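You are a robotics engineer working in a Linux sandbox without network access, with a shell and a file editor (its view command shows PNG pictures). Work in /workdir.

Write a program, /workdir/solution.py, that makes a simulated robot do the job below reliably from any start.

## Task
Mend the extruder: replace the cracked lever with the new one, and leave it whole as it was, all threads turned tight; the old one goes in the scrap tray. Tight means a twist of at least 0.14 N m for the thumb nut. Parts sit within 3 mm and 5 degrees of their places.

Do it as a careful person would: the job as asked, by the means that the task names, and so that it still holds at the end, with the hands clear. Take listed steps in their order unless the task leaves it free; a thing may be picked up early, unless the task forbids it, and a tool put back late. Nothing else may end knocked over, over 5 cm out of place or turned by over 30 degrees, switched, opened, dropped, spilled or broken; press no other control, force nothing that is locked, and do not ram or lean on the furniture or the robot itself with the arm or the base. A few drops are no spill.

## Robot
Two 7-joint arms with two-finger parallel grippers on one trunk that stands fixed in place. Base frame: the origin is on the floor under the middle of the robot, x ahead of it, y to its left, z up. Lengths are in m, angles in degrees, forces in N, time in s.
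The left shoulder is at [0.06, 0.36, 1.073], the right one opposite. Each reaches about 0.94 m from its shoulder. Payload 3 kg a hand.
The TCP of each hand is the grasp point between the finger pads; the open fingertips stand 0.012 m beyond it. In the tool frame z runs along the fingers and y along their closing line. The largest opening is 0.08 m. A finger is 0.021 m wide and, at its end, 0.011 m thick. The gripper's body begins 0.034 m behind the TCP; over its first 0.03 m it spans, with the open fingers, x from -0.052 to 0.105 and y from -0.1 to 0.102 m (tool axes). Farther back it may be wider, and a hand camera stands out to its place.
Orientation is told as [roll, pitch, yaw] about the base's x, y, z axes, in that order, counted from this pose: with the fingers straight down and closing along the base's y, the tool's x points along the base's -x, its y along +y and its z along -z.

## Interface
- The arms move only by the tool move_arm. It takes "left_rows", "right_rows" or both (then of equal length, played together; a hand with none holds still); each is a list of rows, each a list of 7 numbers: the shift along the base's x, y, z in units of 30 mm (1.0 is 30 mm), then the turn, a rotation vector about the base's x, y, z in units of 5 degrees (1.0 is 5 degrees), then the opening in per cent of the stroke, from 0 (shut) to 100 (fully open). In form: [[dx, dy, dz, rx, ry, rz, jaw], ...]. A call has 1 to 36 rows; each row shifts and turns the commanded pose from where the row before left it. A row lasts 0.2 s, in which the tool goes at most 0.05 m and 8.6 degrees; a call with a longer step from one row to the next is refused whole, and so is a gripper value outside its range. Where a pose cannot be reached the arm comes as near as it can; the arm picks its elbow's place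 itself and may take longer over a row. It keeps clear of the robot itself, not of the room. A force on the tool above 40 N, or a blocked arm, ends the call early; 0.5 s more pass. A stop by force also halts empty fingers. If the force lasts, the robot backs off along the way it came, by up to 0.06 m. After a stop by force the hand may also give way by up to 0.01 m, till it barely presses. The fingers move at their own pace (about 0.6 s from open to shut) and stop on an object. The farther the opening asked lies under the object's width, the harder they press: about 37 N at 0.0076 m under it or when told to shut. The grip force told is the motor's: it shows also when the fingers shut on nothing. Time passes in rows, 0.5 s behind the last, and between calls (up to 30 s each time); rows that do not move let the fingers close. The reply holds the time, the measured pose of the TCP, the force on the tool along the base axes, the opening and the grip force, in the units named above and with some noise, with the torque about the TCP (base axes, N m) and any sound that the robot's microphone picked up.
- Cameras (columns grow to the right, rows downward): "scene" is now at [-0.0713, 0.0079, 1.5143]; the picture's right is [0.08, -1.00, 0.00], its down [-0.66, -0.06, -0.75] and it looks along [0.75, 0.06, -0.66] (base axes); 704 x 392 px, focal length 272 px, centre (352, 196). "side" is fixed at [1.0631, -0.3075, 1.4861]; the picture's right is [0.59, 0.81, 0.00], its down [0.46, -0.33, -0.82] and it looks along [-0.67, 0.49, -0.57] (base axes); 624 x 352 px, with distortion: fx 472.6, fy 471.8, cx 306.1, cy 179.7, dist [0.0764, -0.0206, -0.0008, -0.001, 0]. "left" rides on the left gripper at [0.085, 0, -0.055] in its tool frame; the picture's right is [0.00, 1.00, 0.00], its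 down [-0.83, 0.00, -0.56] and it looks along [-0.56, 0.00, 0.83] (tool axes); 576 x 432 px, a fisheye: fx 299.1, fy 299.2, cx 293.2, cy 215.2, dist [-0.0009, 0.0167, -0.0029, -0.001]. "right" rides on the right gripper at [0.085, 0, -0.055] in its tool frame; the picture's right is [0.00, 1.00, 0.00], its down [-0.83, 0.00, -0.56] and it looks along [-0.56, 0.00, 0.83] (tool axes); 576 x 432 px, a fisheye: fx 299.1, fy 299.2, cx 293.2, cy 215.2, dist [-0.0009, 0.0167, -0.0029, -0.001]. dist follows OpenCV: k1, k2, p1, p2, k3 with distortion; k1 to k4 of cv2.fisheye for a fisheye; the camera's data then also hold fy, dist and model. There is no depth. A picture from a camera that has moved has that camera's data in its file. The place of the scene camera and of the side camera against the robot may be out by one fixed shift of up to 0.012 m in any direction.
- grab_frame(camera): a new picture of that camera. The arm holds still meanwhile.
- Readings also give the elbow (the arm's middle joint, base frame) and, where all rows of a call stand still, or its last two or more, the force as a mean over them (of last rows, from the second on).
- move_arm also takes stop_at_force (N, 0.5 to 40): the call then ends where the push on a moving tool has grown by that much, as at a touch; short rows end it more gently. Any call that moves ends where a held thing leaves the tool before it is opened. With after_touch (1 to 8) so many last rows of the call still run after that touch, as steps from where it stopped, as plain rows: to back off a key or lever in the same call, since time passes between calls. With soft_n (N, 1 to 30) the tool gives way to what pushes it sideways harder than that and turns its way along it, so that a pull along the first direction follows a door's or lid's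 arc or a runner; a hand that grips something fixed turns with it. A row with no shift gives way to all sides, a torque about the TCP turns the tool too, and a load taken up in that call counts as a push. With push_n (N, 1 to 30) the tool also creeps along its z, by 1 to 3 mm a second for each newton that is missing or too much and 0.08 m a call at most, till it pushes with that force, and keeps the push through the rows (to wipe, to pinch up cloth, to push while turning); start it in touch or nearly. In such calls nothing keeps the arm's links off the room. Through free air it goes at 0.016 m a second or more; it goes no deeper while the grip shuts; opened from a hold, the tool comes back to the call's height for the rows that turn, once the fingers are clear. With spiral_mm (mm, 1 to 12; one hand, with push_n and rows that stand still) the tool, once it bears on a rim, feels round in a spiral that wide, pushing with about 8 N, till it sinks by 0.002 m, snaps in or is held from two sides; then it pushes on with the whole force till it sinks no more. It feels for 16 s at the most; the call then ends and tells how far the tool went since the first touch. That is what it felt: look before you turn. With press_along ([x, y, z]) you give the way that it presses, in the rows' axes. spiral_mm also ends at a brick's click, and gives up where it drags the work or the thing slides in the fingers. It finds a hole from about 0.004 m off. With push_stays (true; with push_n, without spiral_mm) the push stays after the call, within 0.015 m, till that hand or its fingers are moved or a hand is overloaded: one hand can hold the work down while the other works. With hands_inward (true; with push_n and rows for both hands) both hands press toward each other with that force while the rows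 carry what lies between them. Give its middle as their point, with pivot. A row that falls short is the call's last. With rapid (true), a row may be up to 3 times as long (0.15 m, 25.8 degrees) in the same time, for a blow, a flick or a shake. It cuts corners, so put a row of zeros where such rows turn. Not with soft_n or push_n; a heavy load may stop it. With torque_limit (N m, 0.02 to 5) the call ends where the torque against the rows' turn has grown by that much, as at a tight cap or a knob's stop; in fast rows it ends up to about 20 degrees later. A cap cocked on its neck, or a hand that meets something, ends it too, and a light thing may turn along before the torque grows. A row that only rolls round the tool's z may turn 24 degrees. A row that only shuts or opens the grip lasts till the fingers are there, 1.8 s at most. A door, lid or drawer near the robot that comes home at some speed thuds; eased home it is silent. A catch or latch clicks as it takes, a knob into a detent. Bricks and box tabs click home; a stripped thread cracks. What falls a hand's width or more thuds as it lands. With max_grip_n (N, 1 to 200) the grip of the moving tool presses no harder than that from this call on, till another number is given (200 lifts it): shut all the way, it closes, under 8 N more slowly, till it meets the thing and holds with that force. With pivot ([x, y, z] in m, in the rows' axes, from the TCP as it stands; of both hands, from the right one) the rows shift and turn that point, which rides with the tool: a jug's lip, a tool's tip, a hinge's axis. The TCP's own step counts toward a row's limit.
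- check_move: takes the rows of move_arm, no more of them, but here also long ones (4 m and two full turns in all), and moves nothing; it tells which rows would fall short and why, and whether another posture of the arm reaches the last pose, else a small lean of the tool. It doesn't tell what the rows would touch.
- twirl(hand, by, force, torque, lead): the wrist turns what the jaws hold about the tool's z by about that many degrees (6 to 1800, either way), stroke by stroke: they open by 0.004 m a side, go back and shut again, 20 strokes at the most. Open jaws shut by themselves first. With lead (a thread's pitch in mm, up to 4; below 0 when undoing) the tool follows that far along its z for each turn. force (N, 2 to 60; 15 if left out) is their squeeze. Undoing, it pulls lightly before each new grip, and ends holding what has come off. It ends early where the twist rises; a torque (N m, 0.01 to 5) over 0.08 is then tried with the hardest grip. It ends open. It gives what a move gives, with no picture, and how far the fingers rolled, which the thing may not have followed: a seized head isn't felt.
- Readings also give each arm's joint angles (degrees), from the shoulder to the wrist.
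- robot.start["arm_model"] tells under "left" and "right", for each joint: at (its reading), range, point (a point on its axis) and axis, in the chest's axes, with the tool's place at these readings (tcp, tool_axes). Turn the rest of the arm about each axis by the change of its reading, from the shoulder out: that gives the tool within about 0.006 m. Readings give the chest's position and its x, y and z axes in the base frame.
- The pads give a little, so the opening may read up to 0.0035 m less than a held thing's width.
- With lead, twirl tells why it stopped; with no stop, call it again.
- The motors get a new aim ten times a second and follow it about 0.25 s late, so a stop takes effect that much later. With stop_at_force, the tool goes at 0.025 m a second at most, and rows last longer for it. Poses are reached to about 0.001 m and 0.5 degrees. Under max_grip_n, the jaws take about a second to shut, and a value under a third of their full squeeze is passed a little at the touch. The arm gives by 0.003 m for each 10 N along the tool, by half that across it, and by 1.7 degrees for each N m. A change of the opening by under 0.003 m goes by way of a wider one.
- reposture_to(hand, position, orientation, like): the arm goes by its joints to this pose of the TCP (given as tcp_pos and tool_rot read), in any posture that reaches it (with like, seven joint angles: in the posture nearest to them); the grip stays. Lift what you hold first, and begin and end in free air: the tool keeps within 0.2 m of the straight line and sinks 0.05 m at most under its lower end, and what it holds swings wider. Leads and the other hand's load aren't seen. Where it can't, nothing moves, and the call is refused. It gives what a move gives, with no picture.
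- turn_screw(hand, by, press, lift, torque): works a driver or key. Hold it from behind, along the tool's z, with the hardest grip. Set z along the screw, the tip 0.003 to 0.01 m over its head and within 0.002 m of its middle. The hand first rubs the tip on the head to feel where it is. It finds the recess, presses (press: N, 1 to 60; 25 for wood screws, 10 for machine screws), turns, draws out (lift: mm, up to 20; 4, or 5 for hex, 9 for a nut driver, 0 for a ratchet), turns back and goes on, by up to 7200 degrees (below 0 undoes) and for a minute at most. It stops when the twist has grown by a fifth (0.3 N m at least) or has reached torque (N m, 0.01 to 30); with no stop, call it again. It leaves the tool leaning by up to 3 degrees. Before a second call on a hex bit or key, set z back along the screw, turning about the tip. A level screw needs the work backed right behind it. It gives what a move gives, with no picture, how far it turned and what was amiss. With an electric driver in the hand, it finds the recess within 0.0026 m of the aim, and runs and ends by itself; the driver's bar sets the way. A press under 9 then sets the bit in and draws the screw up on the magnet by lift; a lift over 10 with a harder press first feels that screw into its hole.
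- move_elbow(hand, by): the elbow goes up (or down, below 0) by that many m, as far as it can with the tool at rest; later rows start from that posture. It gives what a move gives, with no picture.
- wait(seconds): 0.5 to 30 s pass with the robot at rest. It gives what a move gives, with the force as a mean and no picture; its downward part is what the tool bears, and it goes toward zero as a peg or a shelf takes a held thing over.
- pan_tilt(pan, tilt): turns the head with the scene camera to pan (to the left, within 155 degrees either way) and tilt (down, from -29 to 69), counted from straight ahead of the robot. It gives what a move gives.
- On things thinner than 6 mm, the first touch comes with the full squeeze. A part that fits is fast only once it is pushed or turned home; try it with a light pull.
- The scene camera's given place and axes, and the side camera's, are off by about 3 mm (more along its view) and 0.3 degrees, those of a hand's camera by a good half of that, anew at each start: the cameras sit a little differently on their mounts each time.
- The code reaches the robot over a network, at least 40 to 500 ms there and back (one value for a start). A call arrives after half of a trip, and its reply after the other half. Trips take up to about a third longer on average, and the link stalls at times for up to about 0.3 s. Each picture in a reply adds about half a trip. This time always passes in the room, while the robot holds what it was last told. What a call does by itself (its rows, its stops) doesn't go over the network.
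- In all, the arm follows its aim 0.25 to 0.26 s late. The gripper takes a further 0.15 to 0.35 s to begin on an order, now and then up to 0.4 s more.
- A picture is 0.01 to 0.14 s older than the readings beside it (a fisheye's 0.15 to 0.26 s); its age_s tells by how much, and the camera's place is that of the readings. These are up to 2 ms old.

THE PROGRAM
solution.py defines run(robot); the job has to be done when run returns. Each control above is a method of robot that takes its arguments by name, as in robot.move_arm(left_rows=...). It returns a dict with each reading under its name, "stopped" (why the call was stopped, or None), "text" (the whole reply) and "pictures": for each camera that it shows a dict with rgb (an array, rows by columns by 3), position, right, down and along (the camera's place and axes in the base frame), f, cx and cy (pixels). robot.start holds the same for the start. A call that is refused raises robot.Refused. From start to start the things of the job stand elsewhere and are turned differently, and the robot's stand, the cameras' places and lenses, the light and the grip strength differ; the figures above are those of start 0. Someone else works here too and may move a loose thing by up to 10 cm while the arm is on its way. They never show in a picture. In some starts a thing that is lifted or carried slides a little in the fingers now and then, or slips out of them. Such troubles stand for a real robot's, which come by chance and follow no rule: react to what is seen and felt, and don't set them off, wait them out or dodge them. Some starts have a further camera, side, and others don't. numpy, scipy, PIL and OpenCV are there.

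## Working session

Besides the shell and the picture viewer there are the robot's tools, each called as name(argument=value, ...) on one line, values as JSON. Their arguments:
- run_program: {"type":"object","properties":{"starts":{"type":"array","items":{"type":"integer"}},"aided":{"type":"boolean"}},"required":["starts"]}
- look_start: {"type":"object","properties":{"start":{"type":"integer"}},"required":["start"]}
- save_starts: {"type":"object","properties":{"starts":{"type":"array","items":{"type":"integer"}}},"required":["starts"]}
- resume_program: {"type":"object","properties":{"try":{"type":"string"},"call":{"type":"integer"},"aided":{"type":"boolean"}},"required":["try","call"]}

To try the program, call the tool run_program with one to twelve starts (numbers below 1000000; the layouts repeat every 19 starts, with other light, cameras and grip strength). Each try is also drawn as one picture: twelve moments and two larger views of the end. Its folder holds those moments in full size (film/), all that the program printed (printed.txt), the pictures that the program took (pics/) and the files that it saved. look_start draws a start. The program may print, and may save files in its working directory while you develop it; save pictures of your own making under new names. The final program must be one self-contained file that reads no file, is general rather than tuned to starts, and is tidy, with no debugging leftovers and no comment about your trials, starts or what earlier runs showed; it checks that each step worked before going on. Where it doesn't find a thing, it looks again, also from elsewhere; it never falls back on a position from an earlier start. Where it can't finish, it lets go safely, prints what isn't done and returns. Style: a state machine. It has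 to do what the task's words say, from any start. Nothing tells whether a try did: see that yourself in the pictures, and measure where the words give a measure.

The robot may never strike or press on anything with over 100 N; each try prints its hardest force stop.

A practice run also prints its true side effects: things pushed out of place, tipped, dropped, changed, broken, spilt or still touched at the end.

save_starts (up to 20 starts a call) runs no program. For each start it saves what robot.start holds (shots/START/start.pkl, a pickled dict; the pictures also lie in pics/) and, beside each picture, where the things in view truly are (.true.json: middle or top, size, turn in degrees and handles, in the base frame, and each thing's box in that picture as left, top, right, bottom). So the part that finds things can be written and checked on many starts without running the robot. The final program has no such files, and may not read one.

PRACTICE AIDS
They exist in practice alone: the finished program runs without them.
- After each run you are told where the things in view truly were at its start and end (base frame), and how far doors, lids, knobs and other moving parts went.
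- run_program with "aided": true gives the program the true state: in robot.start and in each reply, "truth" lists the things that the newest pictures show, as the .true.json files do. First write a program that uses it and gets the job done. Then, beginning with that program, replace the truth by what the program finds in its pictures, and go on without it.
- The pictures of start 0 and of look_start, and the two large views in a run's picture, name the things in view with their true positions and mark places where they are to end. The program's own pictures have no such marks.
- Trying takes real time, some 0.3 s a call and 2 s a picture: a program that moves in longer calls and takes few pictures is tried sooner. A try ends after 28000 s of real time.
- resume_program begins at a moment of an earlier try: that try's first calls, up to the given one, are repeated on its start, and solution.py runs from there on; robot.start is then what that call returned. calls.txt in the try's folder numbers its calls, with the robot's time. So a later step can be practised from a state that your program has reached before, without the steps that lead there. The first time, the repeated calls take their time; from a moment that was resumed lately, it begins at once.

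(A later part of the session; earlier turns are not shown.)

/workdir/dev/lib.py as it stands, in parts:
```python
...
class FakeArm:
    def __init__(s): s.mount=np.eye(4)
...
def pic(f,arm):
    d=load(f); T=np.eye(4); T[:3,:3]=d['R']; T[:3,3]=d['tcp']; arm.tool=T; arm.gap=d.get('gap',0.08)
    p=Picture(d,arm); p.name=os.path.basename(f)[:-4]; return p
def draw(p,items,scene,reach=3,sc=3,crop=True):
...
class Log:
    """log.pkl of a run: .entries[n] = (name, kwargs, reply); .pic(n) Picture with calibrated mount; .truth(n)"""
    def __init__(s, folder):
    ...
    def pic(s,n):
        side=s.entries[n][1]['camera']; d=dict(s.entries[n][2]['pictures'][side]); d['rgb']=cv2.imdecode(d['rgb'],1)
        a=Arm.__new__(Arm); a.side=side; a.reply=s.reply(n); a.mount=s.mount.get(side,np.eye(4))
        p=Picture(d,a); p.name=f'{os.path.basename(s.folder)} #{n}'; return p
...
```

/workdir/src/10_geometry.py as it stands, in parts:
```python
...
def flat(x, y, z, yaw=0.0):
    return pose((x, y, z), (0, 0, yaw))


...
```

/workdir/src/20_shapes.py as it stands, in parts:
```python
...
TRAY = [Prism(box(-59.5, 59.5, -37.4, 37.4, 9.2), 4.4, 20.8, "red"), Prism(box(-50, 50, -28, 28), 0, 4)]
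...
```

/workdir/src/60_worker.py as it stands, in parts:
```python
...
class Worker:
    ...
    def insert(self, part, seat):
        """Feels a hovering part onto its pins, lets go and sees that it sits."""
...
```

```bash
cd /workdir && sed -n 118,150p runs/015_start27/printed.txt | cut -c1-260; echo ......; sed -n 412,436p runs/015_start32/printed.txt | cut -c1-260
```

```text
#97 165.3 L shift<regrip<unscrew n1 d[ 0.16  0.62 -0.63] r0 | [633.5  73.9 987.1] [-0.3, -0.2, 152.9] F[-0.9, -0.7, -0.4] T0.0 g28.3/0 j3 34 j7 -170
#98 166.6 L shift<set_fingers<regrip n1 d[0. 0. 0.] r0 | [633.3  73.8 987.1] [-0.3, -0.2, 152.9] F[-0.13, -0.11, 0.04] T-0.01 g18.9/45 j3 34 j7 -170
#99 167.4 L shift<unscrew<undo_nuts n1 d[0.  0.  1.5] r0 | [633.3  73.8 987.1] [-0.3, -0.2, 152.9] F[-4.5, 1.1, -2.3] T0.0 g18.9/46 j3 34 j7 -170
#100 171.0 L roll<stroke<unscrew n15 d[ 0. -0.  0.] r273 | [633.6  73.7 987.7] [-0.3, -0.3, 66.8] F[3.48, -3.83, -4.08] T-0.02 g18.9/45 j3 -3 j7 93
#101 171.9 L shift<unscrew<undo_nuts n1 d[ 0.   0.  -0.9] r0 | [633.7  73.7 987.7] [-0.3, -0.3, 66.7] F[-0.1, -2.9, -0.8] T0.0 g18.9/45 j3 -3 j7 93
#102 173.1 L shift<set_fingers<regrip n1 d[0. 0. 0.] r0 | [633.8  74.9 987.8] [-0.3, -0.3, 66.3] F[0.07, -0.9, -0.44] T-0.04 g25.9/0 j3 -3 j7 92
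#103 175.9 L roll<regrip<unscrew n11 d[ 0. -0.  0.] r-252 | [633.6  74.3 989.1] [-0.4, -0.1, 174.1] F[0.2, -0.1, -1.2] T0.0 g25.9/0 j3 32 j7 -150
#104 176.9 L shift<regrip<unscrew n1 d[ 0.16 -0.08 -1.04] r0 | [633.5  73.9 988.9] [-0.4, 0.0, 174.4] F[0.5, 0.1, 1.1] T-0.05 g25.9/0 j3 32 j7 -150
#105 178.2 L shift<set_fingers<regrip n1 d[0. 0. 0.] r0 | [633.3  73.9 988.7] [-0.3, -0.1, 174.4] F[0.22, -0.54, -0.23] T-0.01 g19.1/45 j3 32 j7 -150
#106 179.0 L shift<unscrew<undo_nuts n1 d[0.  0.  1.5] r0 | [633.3  73.9 988.7] [-0.3, -0.1, 174.4] F[0.5, -3.0, -2.4] T0.04 g19.1/45 j3 32 j7 -150
#107 182.5 L roll<stroke<unscrew n14 d[ 0. -0.  0.] r253 | [633.5  74.2 989.2] [-0.4, 0.0, 67.3] F[4.06, -4.69, -0.13] T0.02 g19.1/45 j3 -2 j7 93
#108 183.9 L shift<pull<unscrew n4 d[0. 0. 3.] r0 | [633.5  74.2 989.2] [-0.4, 0.0, 67.3] F[1.66, -4.55, -2.91] T0.02 g19.1/45 j3 -2 j7 93
#109 184.8 L shift<unscrew<undo_nuts n1 d[ 0.   0.  -3.9] r0 | [633.5  74.2 989.2] [-0.4, 0.0, 67.3] F[-3.9, -3.4, 1.1] T0.02 g19.1/45 j3 -2 j7 93
#110 186.4 L shift<set_fingers<regrip n1 d[0. 0. 0.] r0 | [633.5  74.2 989.2] [-0.4, 0.0, 67.5] F[-0.31, -0.42, 0.13] T0.03 g25.8/0 j3 -2 j7 93
#111 189.3 L roll<regrip<unscrew n11 d[0. 0. 0.] r-252 | [633.3  73.8 987.8] [0.1, 0.0, 174.3] F[-0.4, 0.4, -0.1] T0.03 g25.8/0 j3 32 j7 -150
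#112 190.1 L shift<regrip<unscrew n1 d[0.46 0.42 0.8 ] r0 | [633.3  73.8 989.1] [0.1, 0.0, 174.9] F[-0.2, -1.0, -0.8] T-0.03 g25.8/0 j3 32 j7 -149
#113 191.4 L shift<set_fingers<regrip n1 d[0. 0. 0.] r0 | [633.3  73.7 989.1] [0.1, 0.0, 174.9] F[0.08, 0.03, 0.18] T-0.01 g19.1/44 j3 32 j7 -149
#114 192.4 L shift<unscrew<undo_nuts n1 d[0.  0.  1.5] r0 | [633.3  73.7 989.1] [0.1, 0.0, 174.9] F[0.7, -0.3, -0.3] T-0.01 g19.1/45 j3 32 j7 -149
#115 195.8 L roll<stroke<unscrew n14 d[ 0. -0.  0.] r252 | [633.5  73.7 989.8] [-0.3, -0.4, 67.4] F[0.05, -3.13, 0.26] T0.0 g19.1/45 j3 -2 j7 94
#116 197.3 L shift<pull<unscrew n4 d[0. 0. 3.] r0 | [633.5  73.7 989.8] [-0.3, -0.4, 67.4] F[1.75, -4.35, -2.41] T0.03 g19.1/45 j3 -2 j7 94
#117 198.5 L shift<unscrew<undo_nuts n3 d[ 0.  0. 12.] r0 | [633.6  73.7 989.9] [0.2, -0.4, 67.5] F[9.8, -9.4, -25.0] T-0.03 g19.1/45 j3 -2 j7 94
   plan stopover thumb nut 1.0s cost 1.8 left grip [ 0.   0.  14.5] lean [ 0. -0.  0.] yaw 0 -> uv [-118.82  -43.31    6.  ] 45
#118 200.5 L go<rise<travel n1 d[ 0.    0.   35.57] r0 | [633.9  74.1 993.3] [0.4, -0.4, 67.9] F[2.7, -3.5, -1.9] T0.01 g19.1/45 j3 -2 j7 94 STOP stopped in row 1 (left hand): the force on the tool passed its limit at 52 N (the readings are from after the 
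      TRUE thumb nut ((0.634, 0.074, 0.981), -76.0, 0)
Setback (undo the thumb nuts): stopped in row 1 (left hand): the force on the tool passed its limit at 52 N (the readings are from after the stop); the commanded pose is now the measured one
Recover
#119 201.7 L go<rise<recover n1 d[ 0.    0.   32.17] r0 | [633.9  74.3 995.7] [0.9, -0.5, 68.2] F[3.5, -2.5, -1.7] T0.02 g18.7/46 j3 -2 j7 94 STOP stopped in row 1 (left hand): the force on the tool passed its limit at 44 N (the readings are from after the 
Setback (recover): stopped in row 1 (left hand): the force on the tool passed its limit at 44 N (the readings are from after the stop); the commanded pose is now the measured one
#120 202.9 L go<rise<recover n1 d[ 0.    0.   29.77] r0 | [ 635.3   73.1 1030.3] [0.6, -0.6, 68.0] F[-0.1, -0.6, 0.6] T0.01 g0.0/35 j3 -2 j7 94 STOP stopped in row 1 (left hand): the held thing left the tool; the commanded pose is now the measured one
Setback (recover): stopped in row 1 (left hand): the held thing left the tool; the commanded pose is now the measured one
#121 204.2 L shift<set_fingers<recover n1 d[0. 0. 0.] r0 | [ 634.8   73.2 1029.5] [0.6, -0.7, 68.0] F[0.01, 0.21, -0.1] T-0.01 g6.2/0 j3 -2 j7 94
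#122 205.8 L go<travel<view n5 d[ 0.45  0.02 70.97] r-38 | [ 634.1   74.6 1100.1] [0.1, 0.2, 29.7] F[-0.5, 0.2, 0.0] T0.01 g79.9/0 j3 2 j7 56
#124  L look<view<view_by_any_arm
......
#330 562.7 L shift<align<lower_onto n2 d[-0.35 -0.53  0.  ] r0 | [669.3  37.2 994.8] [0.1, -0.3, 68.8] F[0.7, 0.4, -0.2] T0.02 g19.0/47 j3 -4 j7 96
#331 563.7 L shift<align<lower_onto n2 d[-0.57  0.15  0.  ] r0 | [668.3  37.1 994.6] [0.1, -0.3, 68.7] F[-0.3, -0.3, -0.7] T0.03 g19.0/47 j3 -4 j7 96
#332 564.8 L shift<align<lower_onto n2 d[0.43 0.25 0.  ] r0 | [668.3  37.1 994.5] [0.1, -0.3, 68.7] F[-1.1, -0.1, 0.6] T-0.01 g19.0/47 j3 -4 j7 96
#333 566.0 L shift<align<lower_onto n2 d[0.43 0.25 0.  ] r0 | [668.3  37.1 994.5] [0.1, -0.3, 68.7] F[0.4, -1.1, -0.3] T0.01 g19.0/47 j3 -4 j7 96
#334 567.9 L shift<lower_onto<start_thread n8 d[ 0.    0.   -9.49] r0 | [668.7  37.8 989.3] [0.1, -0.3, 68.7] F[-0.2, 0.5, -0.4] T0.0 g19.0/47 j3 -4 j7 96 STOP stopped in row 6 (left hand): the force on the tool changed by as much as was asked; the commanded p
      TRUE thumb nut ((0.669, 0.038, 0.982), -39.0, 0)
#335 568.7 L shift<start_thread<fit_nuts n1 d[ 0.   0.  -0.8] r0 | [668.7  37.8 989.3] [0.2, -0.3, 68.7] F[-4.1, 1.3, 1.5] T-0.02 g19.0/47 j3 -4 j7 96
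#336 576.4 L roll<stroke<start_thread n35 d[1.39 0.4  0.  ] r-285 | [669.3  37.8 988.7] [0.2, -0.3, 143.9] F[-3.0, -0.9, 0.0] T0.01 g19.0/47 j3 41 j7 -174
#337 578.0 L shift<pull<start_thread n4 d[0.  0.  2.5] r0 | [669.3  37.8 988.7] [0.2, -0.3, 143.9] F[-2.54, -0.77, -2.43] T0.02 g19.0/47 j3 41 j7 -174
#338 578.9 L shift<start_thread<fit_nuts n1 d[0. 0. 8.] r0 | [669.4  37.8 988.7] [0.2, -0.5, 143.9] F[0.7, -2.8, -17.2] T-0.03 g19.0/46 j3 41 j7 -174
#340  L look<check_hold<start_thread
      TRUE thumb nut ((0.669, 0.038, 0.982), 36.0, 0)
   fit check_hold<start_thread<fit_nuts grey q 0.87 at [668.36  38.58 981.02] yaw 143.9 lean 0.4 moved [-0.14  0.01  0.22  0.    0.18 -0.  ]
   fit check_hold<start_thread<fit_nuts grey q 0.90 at [667.76  38.98 980.44] yaw 143.9 lean 0.8 moved [-0.99  0.02  0.78  0.02  1.15 -0.  ]
#341 587.9 L roll<start_thread<fit_nuts n34 d[-1.71 -0.41  0.  ] r277 | [668.8  37.5 989.7] [0.2, -0.1, 61.4] F[-0.9, -2.1, -17.7] T0.02 g19.0/47 j3 -2 j7 89
#342 589.0 L go<lower_onto<start_thread n2 d[-0.26 -0.15  5.53] r0 | [668.7  37.5 989.7] [-0.1, -0.2, 61.4] F[-3.4, 0.7, -6.0] T-0.02 g19.0/47 j3 -2 j7 89 STOP stopped in row 2 (left hand): the force on the tool changed by as much as was asked; the commanded p
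      TRUE thumb nut ((0.669, 0.038, 0.982), -47.0, 0)
Setback (tighten the thumb nuts): stopped in row 2 (left hand): the force on the tool changed by as much as was asked; the commanded pose now lies on the row's line, as far along as the tool got
Recover
#343 590.0 L go<rise<recover n1 d[ 0.    0.   35.25] r0 | [668.8  38.1 997.4] [-0.1, -0.2, 61.5] F[0.5, -1.3, -6.5] T0.01 g19.0/47 j3 -2 j7 89 STOP stopped in row 1 (left hand): the force on the tool passed its limit at 40 N (the readings are from after the 
Setback (recover): stopped in row 1 (left hand): the force on the tool passed its limit at 40 N (the readings are from after the stop); the commanded pose is now the measured one
#344 591.2 L go<rise<recover n1 d[ 0.    0.   27.55] r0 | [ 669.4   37.5 1033.6] [-0.5, -0.2, 61.4] F[-0.2, -1.6, -0.6] T0.0 g0.1/36 j3 -2 j7 89 STOP stopped in row 1 (left hand): the held thing left the tool; the commanded pose is now the measured one
Setback (recover): stopped in row 1 (left hand): the held thing left the tool; the commanded pose is now the measured one
#345 592.8 L shift<set_fingers<recover n1 d[0. 0. 0.] r0 | [ 668.7   37.7 1031.6] [-0.6, -0.2, 61.4] F[0.22, -0.09, 0.07] T-0.02 g6.0/0 j3 -2 j7 89
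#346 594.5 L go<travel<view n4 d[ 1.41  0.85 68.35] r-31 | [ 670.7   37.9 1100.9] [-0.3, 0.0, 30.1] F[-0.3, 0.2, -0.5] T0.0 g79.9/0 j3 2 j7 58
```

```bash
cd /workdir && sed -n 195,212p runs/015_start23/printed.txt | cut -c1-260; echo ......; grep -n "scrap_old_lever" runs/015_start24/printed.txt | head -20 | cut -c1-200
```

```text
   fit recognise<sight<take yellow q 0.34 at [628.1  -43.35 960.23] yaw -134.9 lean 0.0 moved [ 1.37  0.54  0.   -0.   -0.    0.43]
#166 265.7 R go<rise<travel n1 d[ 0.    0.   29.92] r0 | [ 604.4  -71.  1025.2] [0.2, 0.3, 44.6] F[-1.1, 0.2, 0.1] T-0.01 g79.6/0 j3 43 j7 -7
#167 266.8 R go<travel<view n3 d[22.33 27.1  75.02] r-5 | [ 625.8  -44.9 1100.2] [-0.1, 0.0, 39.7] F[0.4, 0.4, 0.2] T-0.01 g79.6/0 j3 42 j7 -1
#169  R look<view<view_by_any_arm
#170 273.7 R go<travel<view n19 d[0.73 0.8  0.02] r150 | [ 626.6  -44.1 1099.8] [-0.2, 0.1, -169.6] F[0.3, 0.0, -0.1] T0.0 g79.6/0 j3 67 j7 -143
#172  R look<view<view_by_any_arm
#173 276.4 R raise_elbow<travel<view | [ 626.3  -43.8 1100.8] [-0.2, -0.1, -169.9] F[0.0, 0.4, -0.7] T0.0 g79.6/0 j3 41 j7 -152 !right hand out of reach, approached as far as the arm can: row 1
#174 277.8 R go<travel<view n4 d[  47.19 -142.75   -0.58] r-30 | [ 674.2 -186.7 1100.7] [0.0, -0.1, 159.9] F[-0.7, 0.2, -0.3] T-0.02 g79.6/0 j3 33 j7 -138
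#176  R look<view<view_by_any_arm
#177 281.5 R go<travel<view n4 d[107.86  31.38 -69.18] r20 | [ 782.1 -155.3 1030.8] [0.2, -0.2, 179.9] F[-0.2, -0.3, -0.1] T-0.01 g79.6/0 j3 31 j7 -155
#179  R look<view<view_by_any_arm
   fit recognise<sight<hunt yellow q 0.08 at [ 819.92 -154.66  906.21] yaw 148.3 lean 180.0 moved [-1.94  0.96 -0.01 -0.   -0.01  0.81]
#180 286.2 R go<travel<view n8 d[-272.63   13.73   69.72] r0 | [ 507.8 -142.3 1100.2] [-0.2, 0.4, 179.8] F[-0.2, -0.5, 0.2] T0.0 g79.6/0 j3 39 j7 -161
#182  R look<view<view_by_any_arm
#183 291.9 R go<travel<view n19 d[234.22  45.47   0.02] r-150 | [ 741.5  -97.  1099.8] [0.0, 0.1, 30.3] F[-0.3, -0.9, -0.1] T0.01 g79.6/0 j3 26 j7 -2
#185  R look<view<view_by_any_arm
#186 296.5 R go<travel<view n8 d[-274.95  119.82    0.32] r19 | [ 466.9   23.8 1099.4] [0.1, -0.3, 49.7] F[0.2, -0.6, -0.3] T-0.02 g79.6/0 j3 38 j7 -6
#188  R look<view<view_by_any_arm
......
214:   fit check_hold<hover<scrap_old_lever yellow q 0.78 at [ 769.28 -133.19  944.03] yaw -142.4 lean 0.1 moved [-0.46  0.36 -0.01 -0.02 -0.06 -0.02]
215:   fit check_hold<hover<scrap_old_lever yellow q 0.76 at [ 769.44 -133.08  943.94] yaw -142.3 lean 0.2 moved [-0.64  0.33  0.14 -0.05 -0.14 -0.05]
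216:   fit recognise<sight<scrap_old_lever red q 0.34 at [ 768.94 -135.83  910.04] yaw 37.8 lean 0.0 moved [ 0.4   0.58  0.14 -0.05  0.06  0.12]
217:   fit recognise<sight<scrap_old_lever red q 0.38 at [ 768.73 -135.64  910.34] yaw 38.4 lean 0.0 moved [-0.08 -0.06  0.09 -0.04  0.02  0.02]
218:   fit recognise<sight<scrap_old_lever red q 0.28 at [ 769.05 -137.61  910.1 ] yaw 35.6 lean 0.0 moved [ 2.5   6.19  0.03 -0.01  0.04 11.62]
232:   fit check_hold<hover<scrap_old_lever yellow q 0.82 at [ 767.33 -133.68  944.71] yaw -142.4 lean 0.1 moved [ 0.01  0.06 -0.   -0.    0.    0.21]
233:   fit check_hold<hover<scrap_old_lever yellow q 0.81 at [ 767.31 -133.7   944.7 ] yaw -142.4 lean 0.1 moved [ 0.04  0.08  0.02 -0.01 -0.01  0.26]
234:   fit recognise<sight<scrap_old_lever red q 0.45 at [ 768.98 -135.97  910.16] yaw 38.2 lean 0.0 moved [ 0.54 -0.19  0.11 -0.07  0.04  0.61]
235:   fit recognise<sight<scrap_old_lever red q 0.47 at [ 768.91 -135.96  910.29] yaw 38.2 lean 0.1 moved [ 0.05  0.06  0.08 -0.06  0.03 -0.11]
236:   fit recognise<sight<scrap_old_lever red q 0.48 at [ 768.92 -136.28  910.19] yaw 37.8 lean 0.0 moved [-0.51  6.71  0.06 -0.03  0.03 15.9 ]
250:   fit check_hold<hover<scrap_old_lever yellow q 0.85 at [ 768.95 -132.88  943.3 ] yaw -142.0 lean 0.2 moved [ 0.19  0.15  0.01 -0.01 -0.02  0.01]
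251:   fit check_hold<hover<scrap_old_lever yellow q 0.83 at [ 769.11 -132.74  943.17] yaw -142.0 lean 0.4 moved [-0.    0.16  0.22 -0.04 -0.15  0.03]
252:   fit recognise<sight<scrap_old_lever red q 0.40 at [ 768.93 -135.66  910.1 ] yaw 38.4 lean 0.0 moved [ 0.65  0.04  0.07 -0.04  0.01  0.74]
253:   fit recognise<sight<scrap_old_lever red q 0.38 at [ 768.83 -135.7   910.27] yaw 38.4 lean 0.1 moved [ 0.02  0.02  0.08 -0.05  0.02  0.04]
254:   fit recognise<sight<scrap_old_lever red q 0.15 at [ 770.66 -138.45  910.12] yaw 32.6 lean 0.0 moved [-2.62  3.    0.01  0.01  0.01  9.7 ]
268:   fit check_hold<hover<scrap_old_lever yellow q 0.80 at [ 768.97 -131.91  945.37] yaw -142.1 lean 0.2 moved [-0.28 -0.06 -0.13  0.01 -0.16  0.02]
269:   fit check_hold<hover<scrap_old_lever yellow q 0.81 at [ 768.61 -132.2   945.67] yaw -142.2 lean 0.1 moved [ 0.17 -0.02 -0.54 -0.    0.01  0.08]
270:   fit recognise<sight<scrap_old_lever red q 0.37 at [ 769.13 -135.89  910.28] yaw 37.8 lean 0.1 moved [ 0.79 -0.39  0.19 -0.07  0.08  0.09]
271:   fit recognise<sight<scrap_old_lever red q 0.41 at [ 769.1  -135.86  910.42] yaw 37.9 lean 0.1 moved [ 0.09  0.04  0.12 -0.06  0.06 -0.17]
272:   fit recognise<sight<scrap_old_lever red q 0.06 at [ 766.28 -141.98  910.09] yaw 24.1 lean 0.0 moved [-2.66  0.01 -0.04 -0.   -0.02  2.55]
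```

```bash
cd /workdir && cat dev/view.py; cat > /tmp/a.py <<'EOF'
import sys; sys.path.insert(0,'dev')
from lib import *
ims=[]
for f,n,col in (('015_start23',165,'yellow'),('015_start24',None,'red')):
    L=Log(f)
    if n is None:
        txt=open(L.folder+'/printed.txt').read().split('\n')
        i=[k for k,l in enumerate(txt) if 'recognise<sight<scrap_old_lever red' in l][0]
        n=int([l for l in txt[:i] if l.startswith('#')][-1].split()[0][1:])
    p=L.pic(n); print(f,n)
    ims.append(p.rgb[:,:,::-1].astype(np.uint8)); ims.append(cv2.cvtColor((p.share[col]*255).astype(np.uint8),cv2.COLOR_GRAY2BGR))
cv2.imwrite('v/a.png',np.vstack([np.hstack(ims[:2]),np.hstack(ims[2:])]))
EOF
python3 /tmp/a.py
```

```text
import sys,pickle,cv2,numpy as np
def load(f): return pickle.load(open(f,'rb'))
def montage(ims,out,cols=2):
    h=max(i.shape[0] for i in ims); w=max(i.shape[1] for i in ims)
    ims=[cv2.copyMakeBorder(i,0,h-i.shape[0],0,w-i.shape[1],cv2.BORDER_CONSTANT) for i in ims]
    while len(ims)%cols: ims.append(ims[0]*0)
    cv2.imwrite(out,np.vstack([np.hstack(ims[i:i+cols]) for i in range(0,len(ims),cols)]))
if __name__=='__main__':
    out=sys.argv[1]; x0,y0,x1,y1,sc,cols=map(float,sys.argv[2].split(','))
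    ims=[]
    for f in sys.argv[3:]:
        im=load(f)['rgb'][:,:,::-1] if f.endswith('pkl') else cv2.imread(f)
        im=cv2.resize(im[int(y0):int(y1),int(x0):int(x1)],None,fx=sc,fy=sc,interpolation=cv2.INTER_CUBIC)
        cv2.putText(im,f.split('/')[-1][:-4],(5,18),0,0.6,(255,0,255),2); ims.append(im)
    montage(ims,out,int(cols))
015_start23 165
015_start24 186
```

View /workdir/v/a.png

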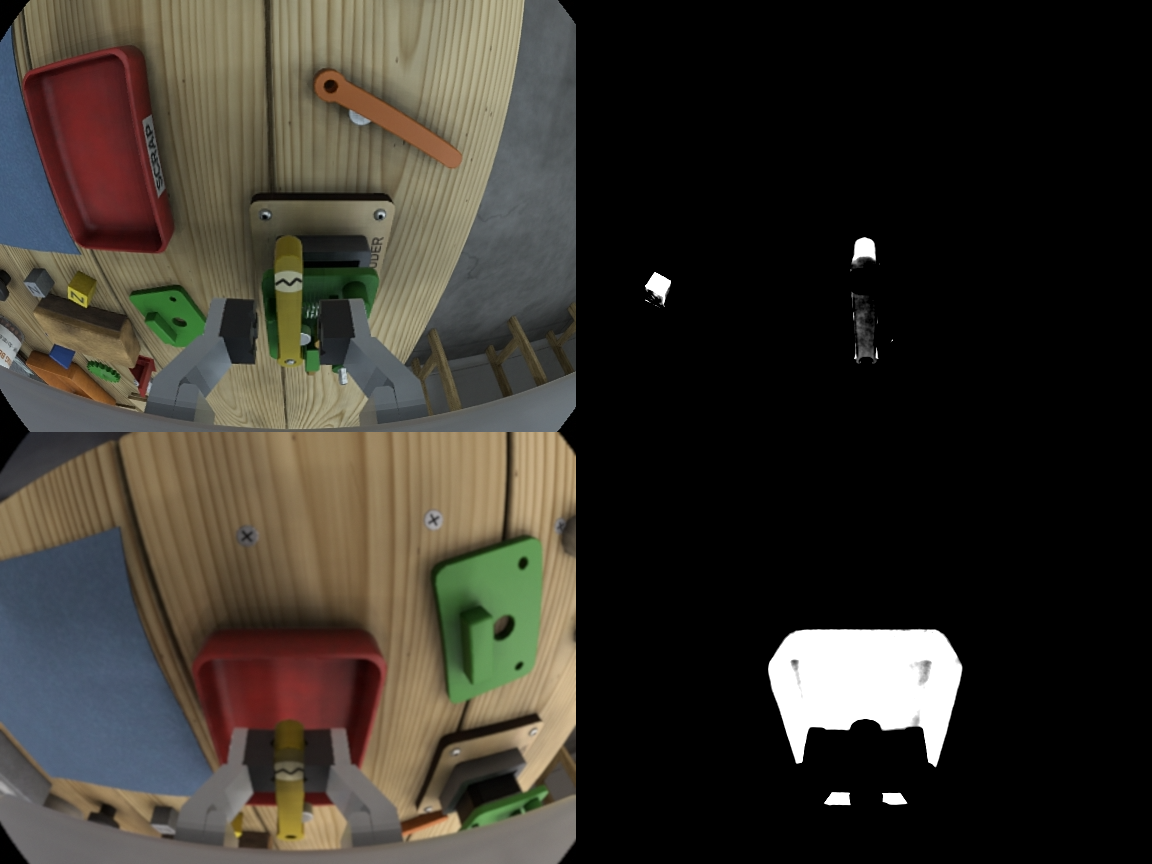

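```bash
cd /workdir && cat > /tmp/a.py <<'EOF'
import sys; sys.path.insert(0,'dev')
from lib import *
L=Log('015_start24'); p=L.pic(186)
tray=flat(0.769,-0.136,0.9,-142)
im=draw(p,[(TRAY,tray)],[(TRAY,tray)],reach=4,sc=4)
L2=Log('015_start23'); p2=L2.pic(165)
r,b=p2.chroma
for y in range(240,362,8): print(y, p2.rgb[y,289], round(float(r[y,289]),2), round(float(b[y,289]),2))
print('wood', np.percentile(r[50:200,200:300],[1,5,50,95,99]), np.percentile(b[50:200,200:300],[1,5,50,95,99]))
cv2.imwrite('v/a.png',im)
EOF
python3 /tmp/a.py
```

```text
240 [80. 70. 18.] -0.02 -0.61
248 [80. 71. 20.] -0.03 -0.58
256 [100.  93.  33.] -0.08 -0.45
264 [101.  96.  40.] -0.09 -0.29
272 [148. 153. 128.] -0.17 0.29
280 [151. 157. 135.] -0.18 0.33
288 [147. 153. 130.] -0.18 0.32
296 [110. 104.  43.] -0.09 -0.32
304 [109. 104.  43.] -0.09 -0.32
312 [112. 106.  42.] -0.09 -0.34
320 [111. 105.  44.] -0.09 -0.31
328 [112. 108.  44.] -0.1 -0.33
336 [114. 110.  45.] -0.11 -0.34
344 [118. 113.  45.] -0.1 -0.35
352 [124. 120.  47.] -0.11 -0.36
360 [79. 85. 71.] -0.19 0.29
wood [-0.109 -0.1   -0.075 -0.045  0.002] [0.146 0.17  0.22  0.261 0.289]
```

View /workdir/v/a.png

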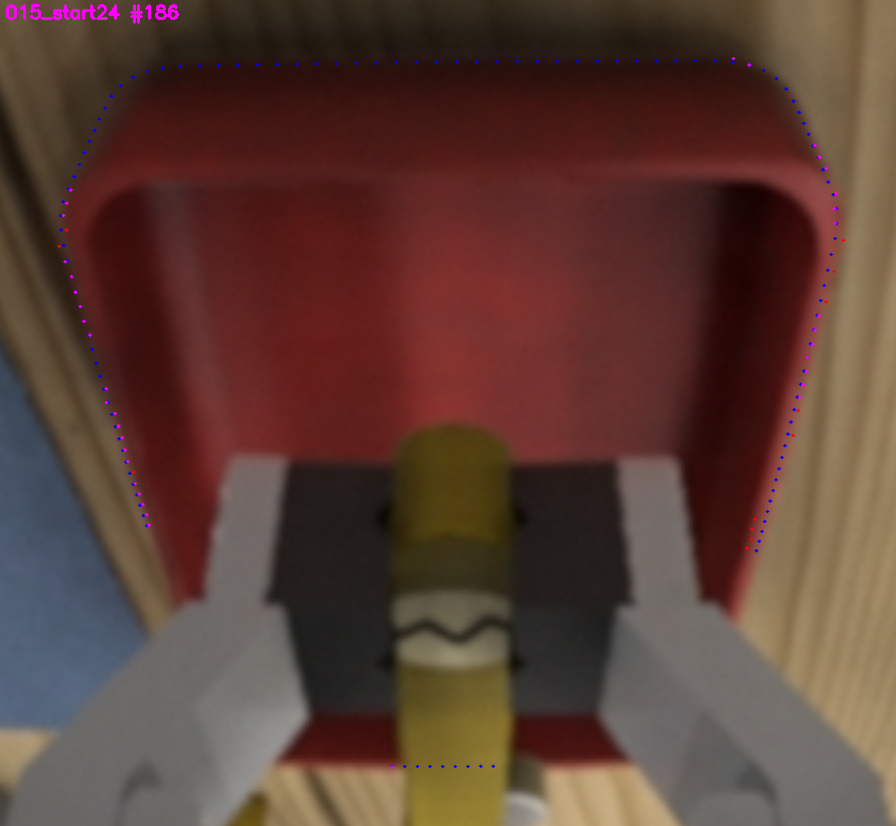

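```bash
cd /workdir && cat > /tmp/a.py <<'EOF'
import sys; sys.path.insert(0,'dev')
from lib import *
ims=[]
for d in sorted(glob.glob('runs/015*')+glob.glob('runs/013*')):
    L=Log(d[5:]+'/'[:0]) if not glob.glob(d+'?*') else None
    if L is None:
        L=Log.__new__(Log); g=glob.glob; glob.glob=lambda p:[d]; L.__init__(d); glob.glob=g
    out=collections.defaultdict(list)
    for n in L.frames[::4]:
        p=L.pic(n); level=np.log(cv2.GaussianBlur(p.rgb,(0,0),0.7)+8); red,blue=level[...,0]-level[...,1],level[...,2]-level[...,1]
        ref=(red-p.chroma[0])[0,0],(blue-p.chroma[1])[0,0]
        out[p.arm.side].append((np.median(red[422:,250:330]),np.median(blue[422:,250:330]),np.median(red[428:,250:330]),np.median(blue[428:,250:330]),*ref,p.data['cy']))
    for s,v in out.items():
        v=np.array(v); print(d[5:],s[0],len(v),'cy %.0f'%v[0,6],'strip',np.median(v[:,:2],0).round(2),np.ptp(v[:,:2],axis=0).round(2),'low',np.median(v[:,2:4],0).round(2),np.ptp(v[:,2:4],axis=0).round(2),'ref',np.median(v[:,4:6],0).round(2),np.ptp(v[:,4:6],axis=0).round(2))
EOF
python3 /tmp/a.py
```

```text
013_start0 l 8 cy 215 strip [ 0.09 -0.16] [0.04 0.08] low [ 0.09 -0.15] [0.04 0.08] ref [ 0.18 -0.37] [0.01 0.02]
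013_start1 l 10 cy 215 strip [ 0.03 -0.09] [0.04 0.08] low [ 0.03 -0.08] [0.04 0.08] ref [ 0.12 -0.31] [0.01 0.02]
013_start10 l 8 cy 215 strip [ 0.02 -0.11] [0.09 0.19] low [ 0.02 -0.08] [0.08 0.15] ref [ 0.09 -0.28] [0.02 0.02]
013_start10 r 2 cy 215 strip [ 0.14 -0.23] [0.01 0.01] low [ 0.1  -0.14] [0.03 0.  ] ref [ 0.15 -0.31] [0. 0.]
013_start11 l 7 cy 215 strip [-0.06  0.03] [0.04 0.08] low [-0.06  0.05] [0.03 0.07] ref [ 0.03 -0.2 ] [0.01 0.02]
013_start11 r 2 cy 215 strip [ 0.02 -0.01] [0.02 0.06] low [ 0.02 -0.  ] [0.02 0.06] ref [ 0.11 -0.23] [0. 0.]
013_start12 r 10 cy 215 strip [ 0.09 -0.14] [0.04 0.1 ] low [ 0.08 -0.13] [0.05 0.08] ref [ 0.17 -0.36] [0.   0.03]
013_start12 l 1 cy 215 strip [ 0.07 -0.12] [0. 0.] low [ 0.07 -0.1 ] [0. 0.] ref [ 0.18 -0.37] [0. 0.]
013_start13 l 19 cy 215 strip [ 0.03 -0.09] [0.06 0.14] low [ 0.03 -0.09] [0.05 0.15] ref [ 0.11 -0.28] [0.01 0.02]
013_start13 r 6 cy 215 strip [ 0.06 -0.09] [0.13 0.17] low [ 0.06 -0.09] [0.05 0.09] ref [ 0.11 -0.26] [0.   0.02]
013_start17 r 11 cy 215 strip [ 0.08 -0.08] [0.03 0.12] low [ 0.08 -0.07] [0.02 0.1 ] ref [ 0.17 -0.32] [0.01 0.03]
013_start2 r 8 cy 215 strip [ 0.01 -0.03] [0.06 0.09] low [0. 0.] [0.03 0.09] ref [ 0.09 -0.22] [0.   0.01]
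013_start2 l 3 cy 215 strip [ 0.02 -0.09] [0.01 0.04] low [ 0.02 -0.08] [0.02 0.03] ref [ 0.1  -0.25] [0.01 0.04]
013_start4 r 9 cy 215 strip [ 0.12 -0.19] [0.09 0.13] low [ 0.11 -0.2 ] [0.13 0.22] ref [ 0.17 -0.36] [0.01 0.04]
013_start6 r 6 cy 215 strip [ 0.06 -0.07] [0.04 0.07] low [ 0.06 -0.05] [0.04 0.05] ref [ 0.13 -0.28] [0.02 0.01]
013_start6 l 3 cy 215 strip [ 0.04 -0.06] [0.04 0.03] low [ 0.04 -0.05] [0.04 0.03] ref [ 0.12 -0.27] [0.01 0.02]
013_start8 l 10 cy 215 strip [ 0.03 -0.08] [0.21 0.24] low [ 0.04 -0.14] [0.08 0.12] ref [ 0.09 -0.26] [0.01 0.02]
013_start9 l 10 cy 215 strip [ 0.09 -0.18] [0.12 0.14] low [ 0.09 -0.21] [0.07 0.12] ref [ 0.15 -0.33] [0.01 0.02]
015_start21 r 15 cy 215 strip [ 0.04 -0.15] [0.06 0.09] low [ 0.02 -0.12] [0.07 0.1 ] ref [ 0.11 -0.33] [0.02 0.03]
015_start23 r 24 cy 215 strip [-0.01 -0.03] [0.16 0.26] low [-0.01 -0.05] [0.08 0.16] ref [ 0.05 -0.23] [0.01 0.02]
015_start23 l 8 cy 215 strip [-0.02  0.02] [0.06 0.14] low [-0.03  0.03] [0.06 0.11] ref [ 0.09 -0.25] [0.01 0.01]
015_start24 l 3 cy 215 strip [ 0.06 -0.08] [0.04 0.07] low [ 0.04 -0.05] [0.05 0.07] ref [ 0.14 -0.28] [0.   0.02]
015_start24 r 25 cy 215 strip [ 0.04 -0.03] [0.04 0.08] low [ 0.04 -0.03] [0.04 0.07] ref [ 0.15 -0.29] [0.01 0.01]
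015_start27 l 19 cy 215 strip [-0.    0.01] [0.06 0.11] low [-0.01  0.02] [0.06 0.1 ] ref [ 0.1  -0.25] [0.01 0.02]
015_start27 r 3 cy 215 strip [ 0.03 -0.08] [0.04 0.06] low [ 0.01 -0.05] [0.05 0.03] ref [ 0.11 -0.27] [0.01 0.02]
015_start28 l 10 cy 215 strip [ 0.01 -0.04] [0.04 0.07] low [ 0.01 -0.04] [0.04 0.06] ref [ 0.1  -0.27] [0.01 0.02]
015_start29 l 19 cy 215 strip [-0.02 -0.03] [0.46 0.68] low [ 0.01 -0.09] [0.16 0.32] ref [ 0.1  -0.28] [0.45 0.75]
015_start29 r 6 cy 215 strip [ 0.03 -0.05] [0.04 0.09] low [ 0.03 -0.05] [0.04 0.08] ref [ 0.13 -0.29] [0.   0.02]
015_start30 l 9 cy 215 strip [ 0.07 -0.16] [0.19 0.46] low [ 0.07 -0.19] [0.07 0.12] ref [ 0.13 -0.32] [0.11 0.28]
015_start32 l 25 cy 215 strip [ 0.03 -0.13] [0.11 0.14] low [ 0.02 -0.11] [0.08 0.12] ref [ 0.13 -0.37] [0.02 0.04]
015_start32 r 12 cy 215 strip [ 0.03 -0.07] [0.05 0.09] low [ 0.02 -0.07] [0.05 0.09] ref [ 0.12 -0.31] [0.02 0.02]
015_start33 l 13 cy 215 strip [ 0.06 -0.06] [0.05 0.06] low [ 0.05 -0.05] [0.05 0.06] ref [ 0.15 -0.3 ] [0.01 0.02]
015_start35 l 10 cy 215 strip [ 0.08 -0.13] [0.06 0.13] low [ 0.07 -0.09] [0.05 0.09] ref [ 0.13 -0.31] [0.01 0.02]
015_start36 r 29 cy 215 strip [ 0.06 -0.1 ] [0.04 0.09] low [ 0.06 -0.1 ] [0.04 0.09] ref [ 0.15 -0.35] [0.01 0.02]
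015_start36 l 1 cy 215 strip [ 0.09 -0.21] [0. 0.] low [ 0.11 -0.25] [0. 0.] ref [ 0.17 -0.36] [0. 0.]
015_start37 l 12 cy 215 strip [ 0.29 -0.23] [0.09 0.21] low [ 0.28 -0.2 ] [0.07 0.18] ref [ 0.36 -0.42] [0.02 0.04]
```

```bash
cd /workdir && sed -n 218,232p runs/015_start36/printed.txt | cut -c1-250; echo ......; sed -n 84,94p runs/015_start36/printed.txt | cut -c1-250;  echo ......; sed -n 163,174p runs/015_start32/printed.txt | cut -c1-250; echo ......; sed -n 172,186p runs/015_start29/printed.txt | cut -c1-250
```

```text
#174 321.3 R go<travel<take n8 d[-51.93 216.05  -0.2 ] r47 | [ 529.1   21.5 1024.8] [0.4, 15.2, 103.7] F[0.5, -1.1, -0.6] T-0.02 g27.8/0 j3 21 j7 -51
#175 323.3 R go<travel<take n6 d[ -1.03  -0.35 -81.35] r-0 | [527.3  21.1 943.7] [-0.4, 14.9, 103.5] F[0.0, 0.5, 0.3] T0.02 g27.8/0 j3 20 j7 -47
#177  R look<take<carry_out
   fit recognise<sight<take orange q 0.73 at [529.58 -21.21 906.18] yaw 88.5 lean 0.1 moved [-0.24  0.03  0.06  0.01 -0.05 -0.04]
#178 327.2 R go<take<carry_out n6 d[  0.45   0.18 -28.49] r-0 | [527.8  20.3 914.7] [0.1, 14.8, 103.7] F[-0.2, 0.7, 0.4] T0.03 g27.8/0 j3 19 j7 -46
#179 328.4 R shift<align<take n2 d[0.05 0.88 0.  ] r0 | [527.8  21.4 915. ] [0.1, 14.8, 103.7] F[0.2, -0.1, -0.5] T0.01 g27.8/0 j3 19 j7 -46
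#180 329.8 R shift<set_fingers<take n1 d[0. 0. 0.] r0 | [527.8  21.3 914.8] [0.1, 14.8, 103.7] F[-0.05, 0.11, 0.11] T-0.04 g10.0/39 j3 19 j7 -46
#181 331.4 R shift<take<carry_out n4 d[ 0.  0. 20.] r0 | [528.   21.5 934.7] [0.1, 14.8, 103.7] F[-0.3, -0.7, 0.4] T-0.05 g10.0/40 j3 20 j7 -47
   plan direct new lever 0.0s cost 1.9 right grip [80.72  0.   14.8 ] lean [ 0. 15. -0.] yaw 0 -> uv [18.08 12.85 60.  ] 0
#182 332.8 R go<rise<travel n3 d[ 0.   0.  90.2] r0 | [ 528.8   21.5 1026.7] [0.1, 14.8, 103.7] F[-0.3, -0.4, 0.4] T-0.03 g11.2/0 j3 21 j7 -51
#183 333.9 R go<travel<hover n18 d[ 69.9  -97.45  -1.8 ] r121 | [ 529.1   20.1 1026.8] [0.5, 14.9, 106.0] F[0.1, -0.7, -0.3] T0.0 g0.0/30 j3 21 j7 -53 STOP stopped in row 2 (right hand): the held thing left the tool; the commanded pose is now the mea
      TRUE new lever ((0.402, 0.166, 0.012), 127.0, 171)
Setback (fit the new lever): stopped in row 2 (right hand): the held thing left the tool; the commanded pose is now the measured one
Recover
#184 335.3 R shift<set_fingers<recover n1 d[0. 0. 0.] r0 | [ 529.9   20.7 1026.2] [0.5, 14.9, 106.0] F[0.01, -0.06, -0.08] T-0.01 g5.9/0 j3 21 j7 -53
......
#71 130.5 R shift<unscrew<undo_nuts n3 d[ 0.  0. 12.] r0 | [ 641.   10. 1006.] [0.0, -0.1, -134.5] F[-0.2, -0.4, 1.1] T0.0 g19.0/39 j3 53 j7 -175
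   plan stopover thumb nut 1.5s cost 2.0 right grip [ 0.    0.   13.79] lean [ 0. -0.  0.] yaw 0 -> uv [ -3.   112.05   6.  ] -105
#72 133.0 R go<rise<travel n1 d[ 0.   0.  18.9] r0 | [ 641.1    9.7 1024.9] [0.0, -0.1, -134.4] F[0.3, 0.3, 0.1] T-0.01 g19.0/39 j3 54 j7 -175
#73 134.8 R raise_elbow<travel<hover | [ 641.5   10.3 1024.6] [0.0, -0.1, -134.4] F[-0.6, 0.2, 0.1] T-0.02 g19.0/39 j3 24 j7 -186 !right hand out of reach, approached as far as the arm can: row 1
#74 138.3 R go<travel<hover n13 d[  70.82 -110.14    0.3 ] r-106 | [ 711.7 -100.  1025.3] [0.0, -0.3, 119.9] F[-0.4, -0.4, 0.3] T-0.05 g19.0/39 j3 5 j7 -97
#75 140.5 R go<travel<hover n6 d[  0.62   0.16 -86.61] r0 | [ 712.6 -100.8  944.2] [0.1, 0.2, 119.9] F[0.2, 0.0, 0.2] T0.01 g0.0/30 j3 5 j7 -96 STOP stopped in row 6 (right hand): the held thing left the tool; the commanded pose is now the measured o
      TRUE thumb nut ((0.711, -0.1, 0.906), -132.0, 0)
Setback (undo the thumb nuts): stopped in row 6 (right hand): the held thing left the tool; the commanded pose is now the measured one
Recover
#76 141.9 R shift<set_fingers<recover n1 d[0. 0. 0.] r0 | [ 712.5 -100.8  944.7] [0.0, 0.2, 119.9] F[0.16, 0.15, -0.07] T-0.01 g6.0/0 j3 5 j7 -96
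#77 143.3 R go<rise<recover n3 d[ 0.   0.  80.2] r0 | [ 712.3 -101.1 1024.8] [0.0, 0.2, 119.9] F[0.5, -1.1, 0.9] T0.01 g6.0/0 j3 6 j7 -96
......
#139 243.8 L go<take<carry_out n6 d[  0.26  -1.12 -27.74] r0 | [712.   37.5 987.1] [0.2, 0.1, -135.1] F[0.5, -0.3, 0.1] T-0.01 g22.9/0 j3 23 j7 -101
#140 245.1 L shift<set_fingers<take n1 d[0. 0. 0.] r0 | [711.9  37.4 986.9] [-0.2, -0.2, -135.1] F[-0.53, 0.16, 0.1] T0.01 g10.6/47 j3 23 j7 -101
#141 247.1 L shift<take<carry_out n7 d[ 0.  0. 20.] r0 | [ 711.7   37.5 1008.3] [-0.2, -0.2, -135.1] F[1.5, 0.6, -0.5] T0.0 g10.6/47 j3 24 j7 -101
   plan stopover cover 1.4s cost 5.9 left grip [ 0.31 14.   20.14] lean [ 0. -0.  0.] yaw 0 -> uv [-197.72  -32.66    8.4 ] 165
#142 249.4 L go<rise<travel n1 d[ 0.    0.   16.96] r0 | [ 711.8   38.  1024.6] [-0.2, -0.2, -135.1] F[0.8, 0.8, -1.4] T-0.02 g10.6/47 j3 24 j7 -102
#143 253.1 L go<travel<hover n21 d[100.22 185.25   0.49] r165 | [ 777.7  157.7 1024.3] [0.1, 0.4, -26.7] F[-0.2, -0.6, 0.3] T-0.01 g0.1/36 j3 5 j7 -9 STOP stopped in row 16 (left hand): the held thing left the tool; the commanded pose is now the meas
      TRUE extruder cover ((0.754, 0.12, 0.908), -36.0, 0)
Setback (lift off the cover): stopped in row 16 (left hand): the held thing left the tool; the commanded pose is now the measured one
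Recover
#144 254.4 L shift<set_fingers<recover n1 d[0. 0. 0.] r0 | [ 777.6  158.  1024.5] [0.1, 0.4, -26.7] F[0.06, 0.33, -0.09] T-0.01 g6.1/0 j3 5 j7 -10
#145 255.5 L go<travel<view n2 d[ -6.53 -12.61  75.45] r-3 | [ 770.8  145.1 1098.6] [0.2, -0.2, -29.9] F[0.5, 0.0, 0.3] T-0.01 g79.8/0 j3 6 j7 -12
#147  L look<view<view_by_any_arm
......
#141 226.9 L shift<take<carry_out n7 d[ 0.  0. 20.] r0 | [ 711.7   38.8 1007.4] [0.1, -0.3, -134.5] F[0.3, -0.1, 0.4] T0.0 g11.0/38 j3 20 j7 -102
   plan stopover cover 0.3s cost 5.2 left grip [ 0.6  14.   20.05] lean [ 0. -0.  0.] yaw 0 -> uv [157.66  22.77   8.4 ] 135
#142 227.9 L go<rise<travel n1 d[ 0.    0.   18.02] r0 | [ 712.   39. 1025.] [0.1, -0.3, -134.5] F[-0.7, 0.4, -1.0] T0.01 g11.0/39 j3 20 j7 -102
#143 231.9 L go<travel<hover n17 d[-105.71 -103.78    0.14] r134 | [ 606.2  -64.5 1025.1] [0.3, 0.0, -0.1] F[-0.7, 0.3, 0.1] T-0.01 g11.0/39 j3 3 j7 39
#144 233.7 L go<travel<hover n6 d[  0.09  -0.28 -79.96] r0 | [606.  -65.2 945.4] [-0.1, 0.3, 0.3] F[0.2, -0.8, -0.2] T0.01 g11.0/39 j3 3 j7 39
#146  L look<check_hold<hover
      TRUE extruder cover ((0.606, -0.079, 0.934), 0.0, 1)
   fit check_hold<hover<carry_out green q 0.84 at [605.96 -78.72 933.7 ] yaw 0.1 lean 0.7 moved [-0.66  0.51 -0.02 -0.07  0.39  0.15]
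   fit check_hold<hover<carry_out green q 0.83 at [605.92 -78.74 933.73] yaw 0.1 lean 0.9 moved [-0.67  0.46 -0.07 -0.18  0.56  0.21]
#147 237.0 L put<carry_out<set_aside n6 d[ -0.36  -0.09 -20.18] r-0 | [605.8 -65.1 931.9] [0.1, -0.3, 0.3] F[0.2, 0.0, 0.3] T0.02 g11.1/39 j3 3 j7 40 STOP stopped in row 6 (left hand): the force on the tool changed by as much as was asked; the comman
      TRUE extruder cover ((0.605, -0.079, 0.921), 0.0, 0)
Setback (lift off the cover): the cover does not come to rest there
Recover
#148 238.3 L go<rise<recover n3 d[ 0.   0.  93.4] r0 | [ 606.1  -64.8 1025. ] [0.1, -0.4, 0.3] F[0.1, 0.7, 0.1] T0.0 g11.1/39 j3 3 j7 39
Lift off the cover
```

```bash
cd /workdir && cat dev/t10.py; python3 dev/t10.py 015 2>&1 | cut -c1-220 | head -70
```

```text
import sys; sys.path.insert(0,'dev')
from lib import *
import re
pts=[]
for f in sorted(glob.glob('runs/01[0-9]_*/printed.txt')):
    E=None; last=None
    for l in open(f):
        m=re.match(r'\s+calibrated (\w+) q \S+ mount \[(.*?)\] extruder \[(.*?)\]',l)
        if m: b=np.array(m.group(3).split(),float); E=pose(b[:3]*MM,b[3:])
        m=re.match(r'\s+fit (\S+) (\w+) q (\S+) at \[(.*?)\] yaw (\S+) lean (\S+)',l)
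        if m and m.group(2) in('orange','yellow'):
            who=m.group(1)
            if who==last and who.startswith('check'): continue
            last=who
            c=np.array(m.group(4).split(),float)*MM; P=flat(*c,float(m.group(5)))@flat(*-middle_of(NEW_LEVER))
            h=(inverse(E)@P)[:3,3]*1000
            if abs(h[0]+21)<4 and abs(h[1]-15)<4 and h[2]>50: pts.append((f[5:17],who,m.group(2),h,float(m.group(6))))
        elif l.startswith('#'): last=None
import collections
G=collections.defaultdict(list)
for f,who,col,h,lean in pts:
    k=who[:18]+' '+col+(' in' if h[2]<64 else ' out')
    G[k].append(h)
for k in G: print(k,len(G[k]),np.mean(G[k],0),np.std(G[k],0))
im=np.full((600,600,3),255,np.uint8)
for u in range(-24,-17):
    cv2.line(im,((u+24)*100,0),((u+24)*100,600),(200,200,200)); cv2.putText(im,str(u),((u+24)*100,12),0,0.4,(0,0,0))
for v in range(12,19):
    cv2.line(im,(0,(18-v)*100),(600,(18-v)*100),(200,200,200)); cv2.putText(im,str(v),(0,(18-v)*100),0,0.4,(0,0,0))
for f,who,col,h,lean in pts:
    if who.startswith('check_hold<insert'): c=(0,160,0) if h[2]<58 else (255,0,0) if h[2]<64.5 else (0,0,255)
    elif who.startswith('confirm'): c=(0,200,255)
    elif col=='yellow' and h[2]<56: c=(200,0,200)
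    else: continue
    cv2.circle(im,(int((h[0]+24)*100),int((18-h[1])*100)),5,c,-1)
cv2.imwrite('v/a.png',im)
import json
D=[]
for f in glob.glob('shots/*/pics/*side.true.json')+glob.glob('shots/*/pics/*scene.true.json'):
    T=json.load(open(f)); T=T if isinstance(T,list) else T.get('things',T)
    c=[t for t in T if t['name']=='extruder cover' and 'centre' in t]; l=[t for t in T if t['name']=='cracked lever' and 'centre' in t]
    if c and l: D.append(apply(inverse(flat(*c[0]['centre'],-135)),l[0]['centre'])*1000)
print(len(D),np.mean(D,0))
recognise<sight<ta yellow in 26 [-20.041  15.105  54.071] [0.311 0.212 0.055]
check_hold<hover<f orange out 26 [-20.708  15.243  79.602] [1.084 0.883 0.772]
check_hold<insert< orange in 36 [-20.31   15.1    58.136] [0.374 0.278 3.39 ]
confirm_seated<ins orange in 19 [-20.248  15.158  54.617] [0.29  0.248 0.259]
check_hold<insert< orange out 68 [-20.739  15.05   66.988] [1.035 0.759 1.149]
38 [ 17.975  13.137 -15.   ]
```

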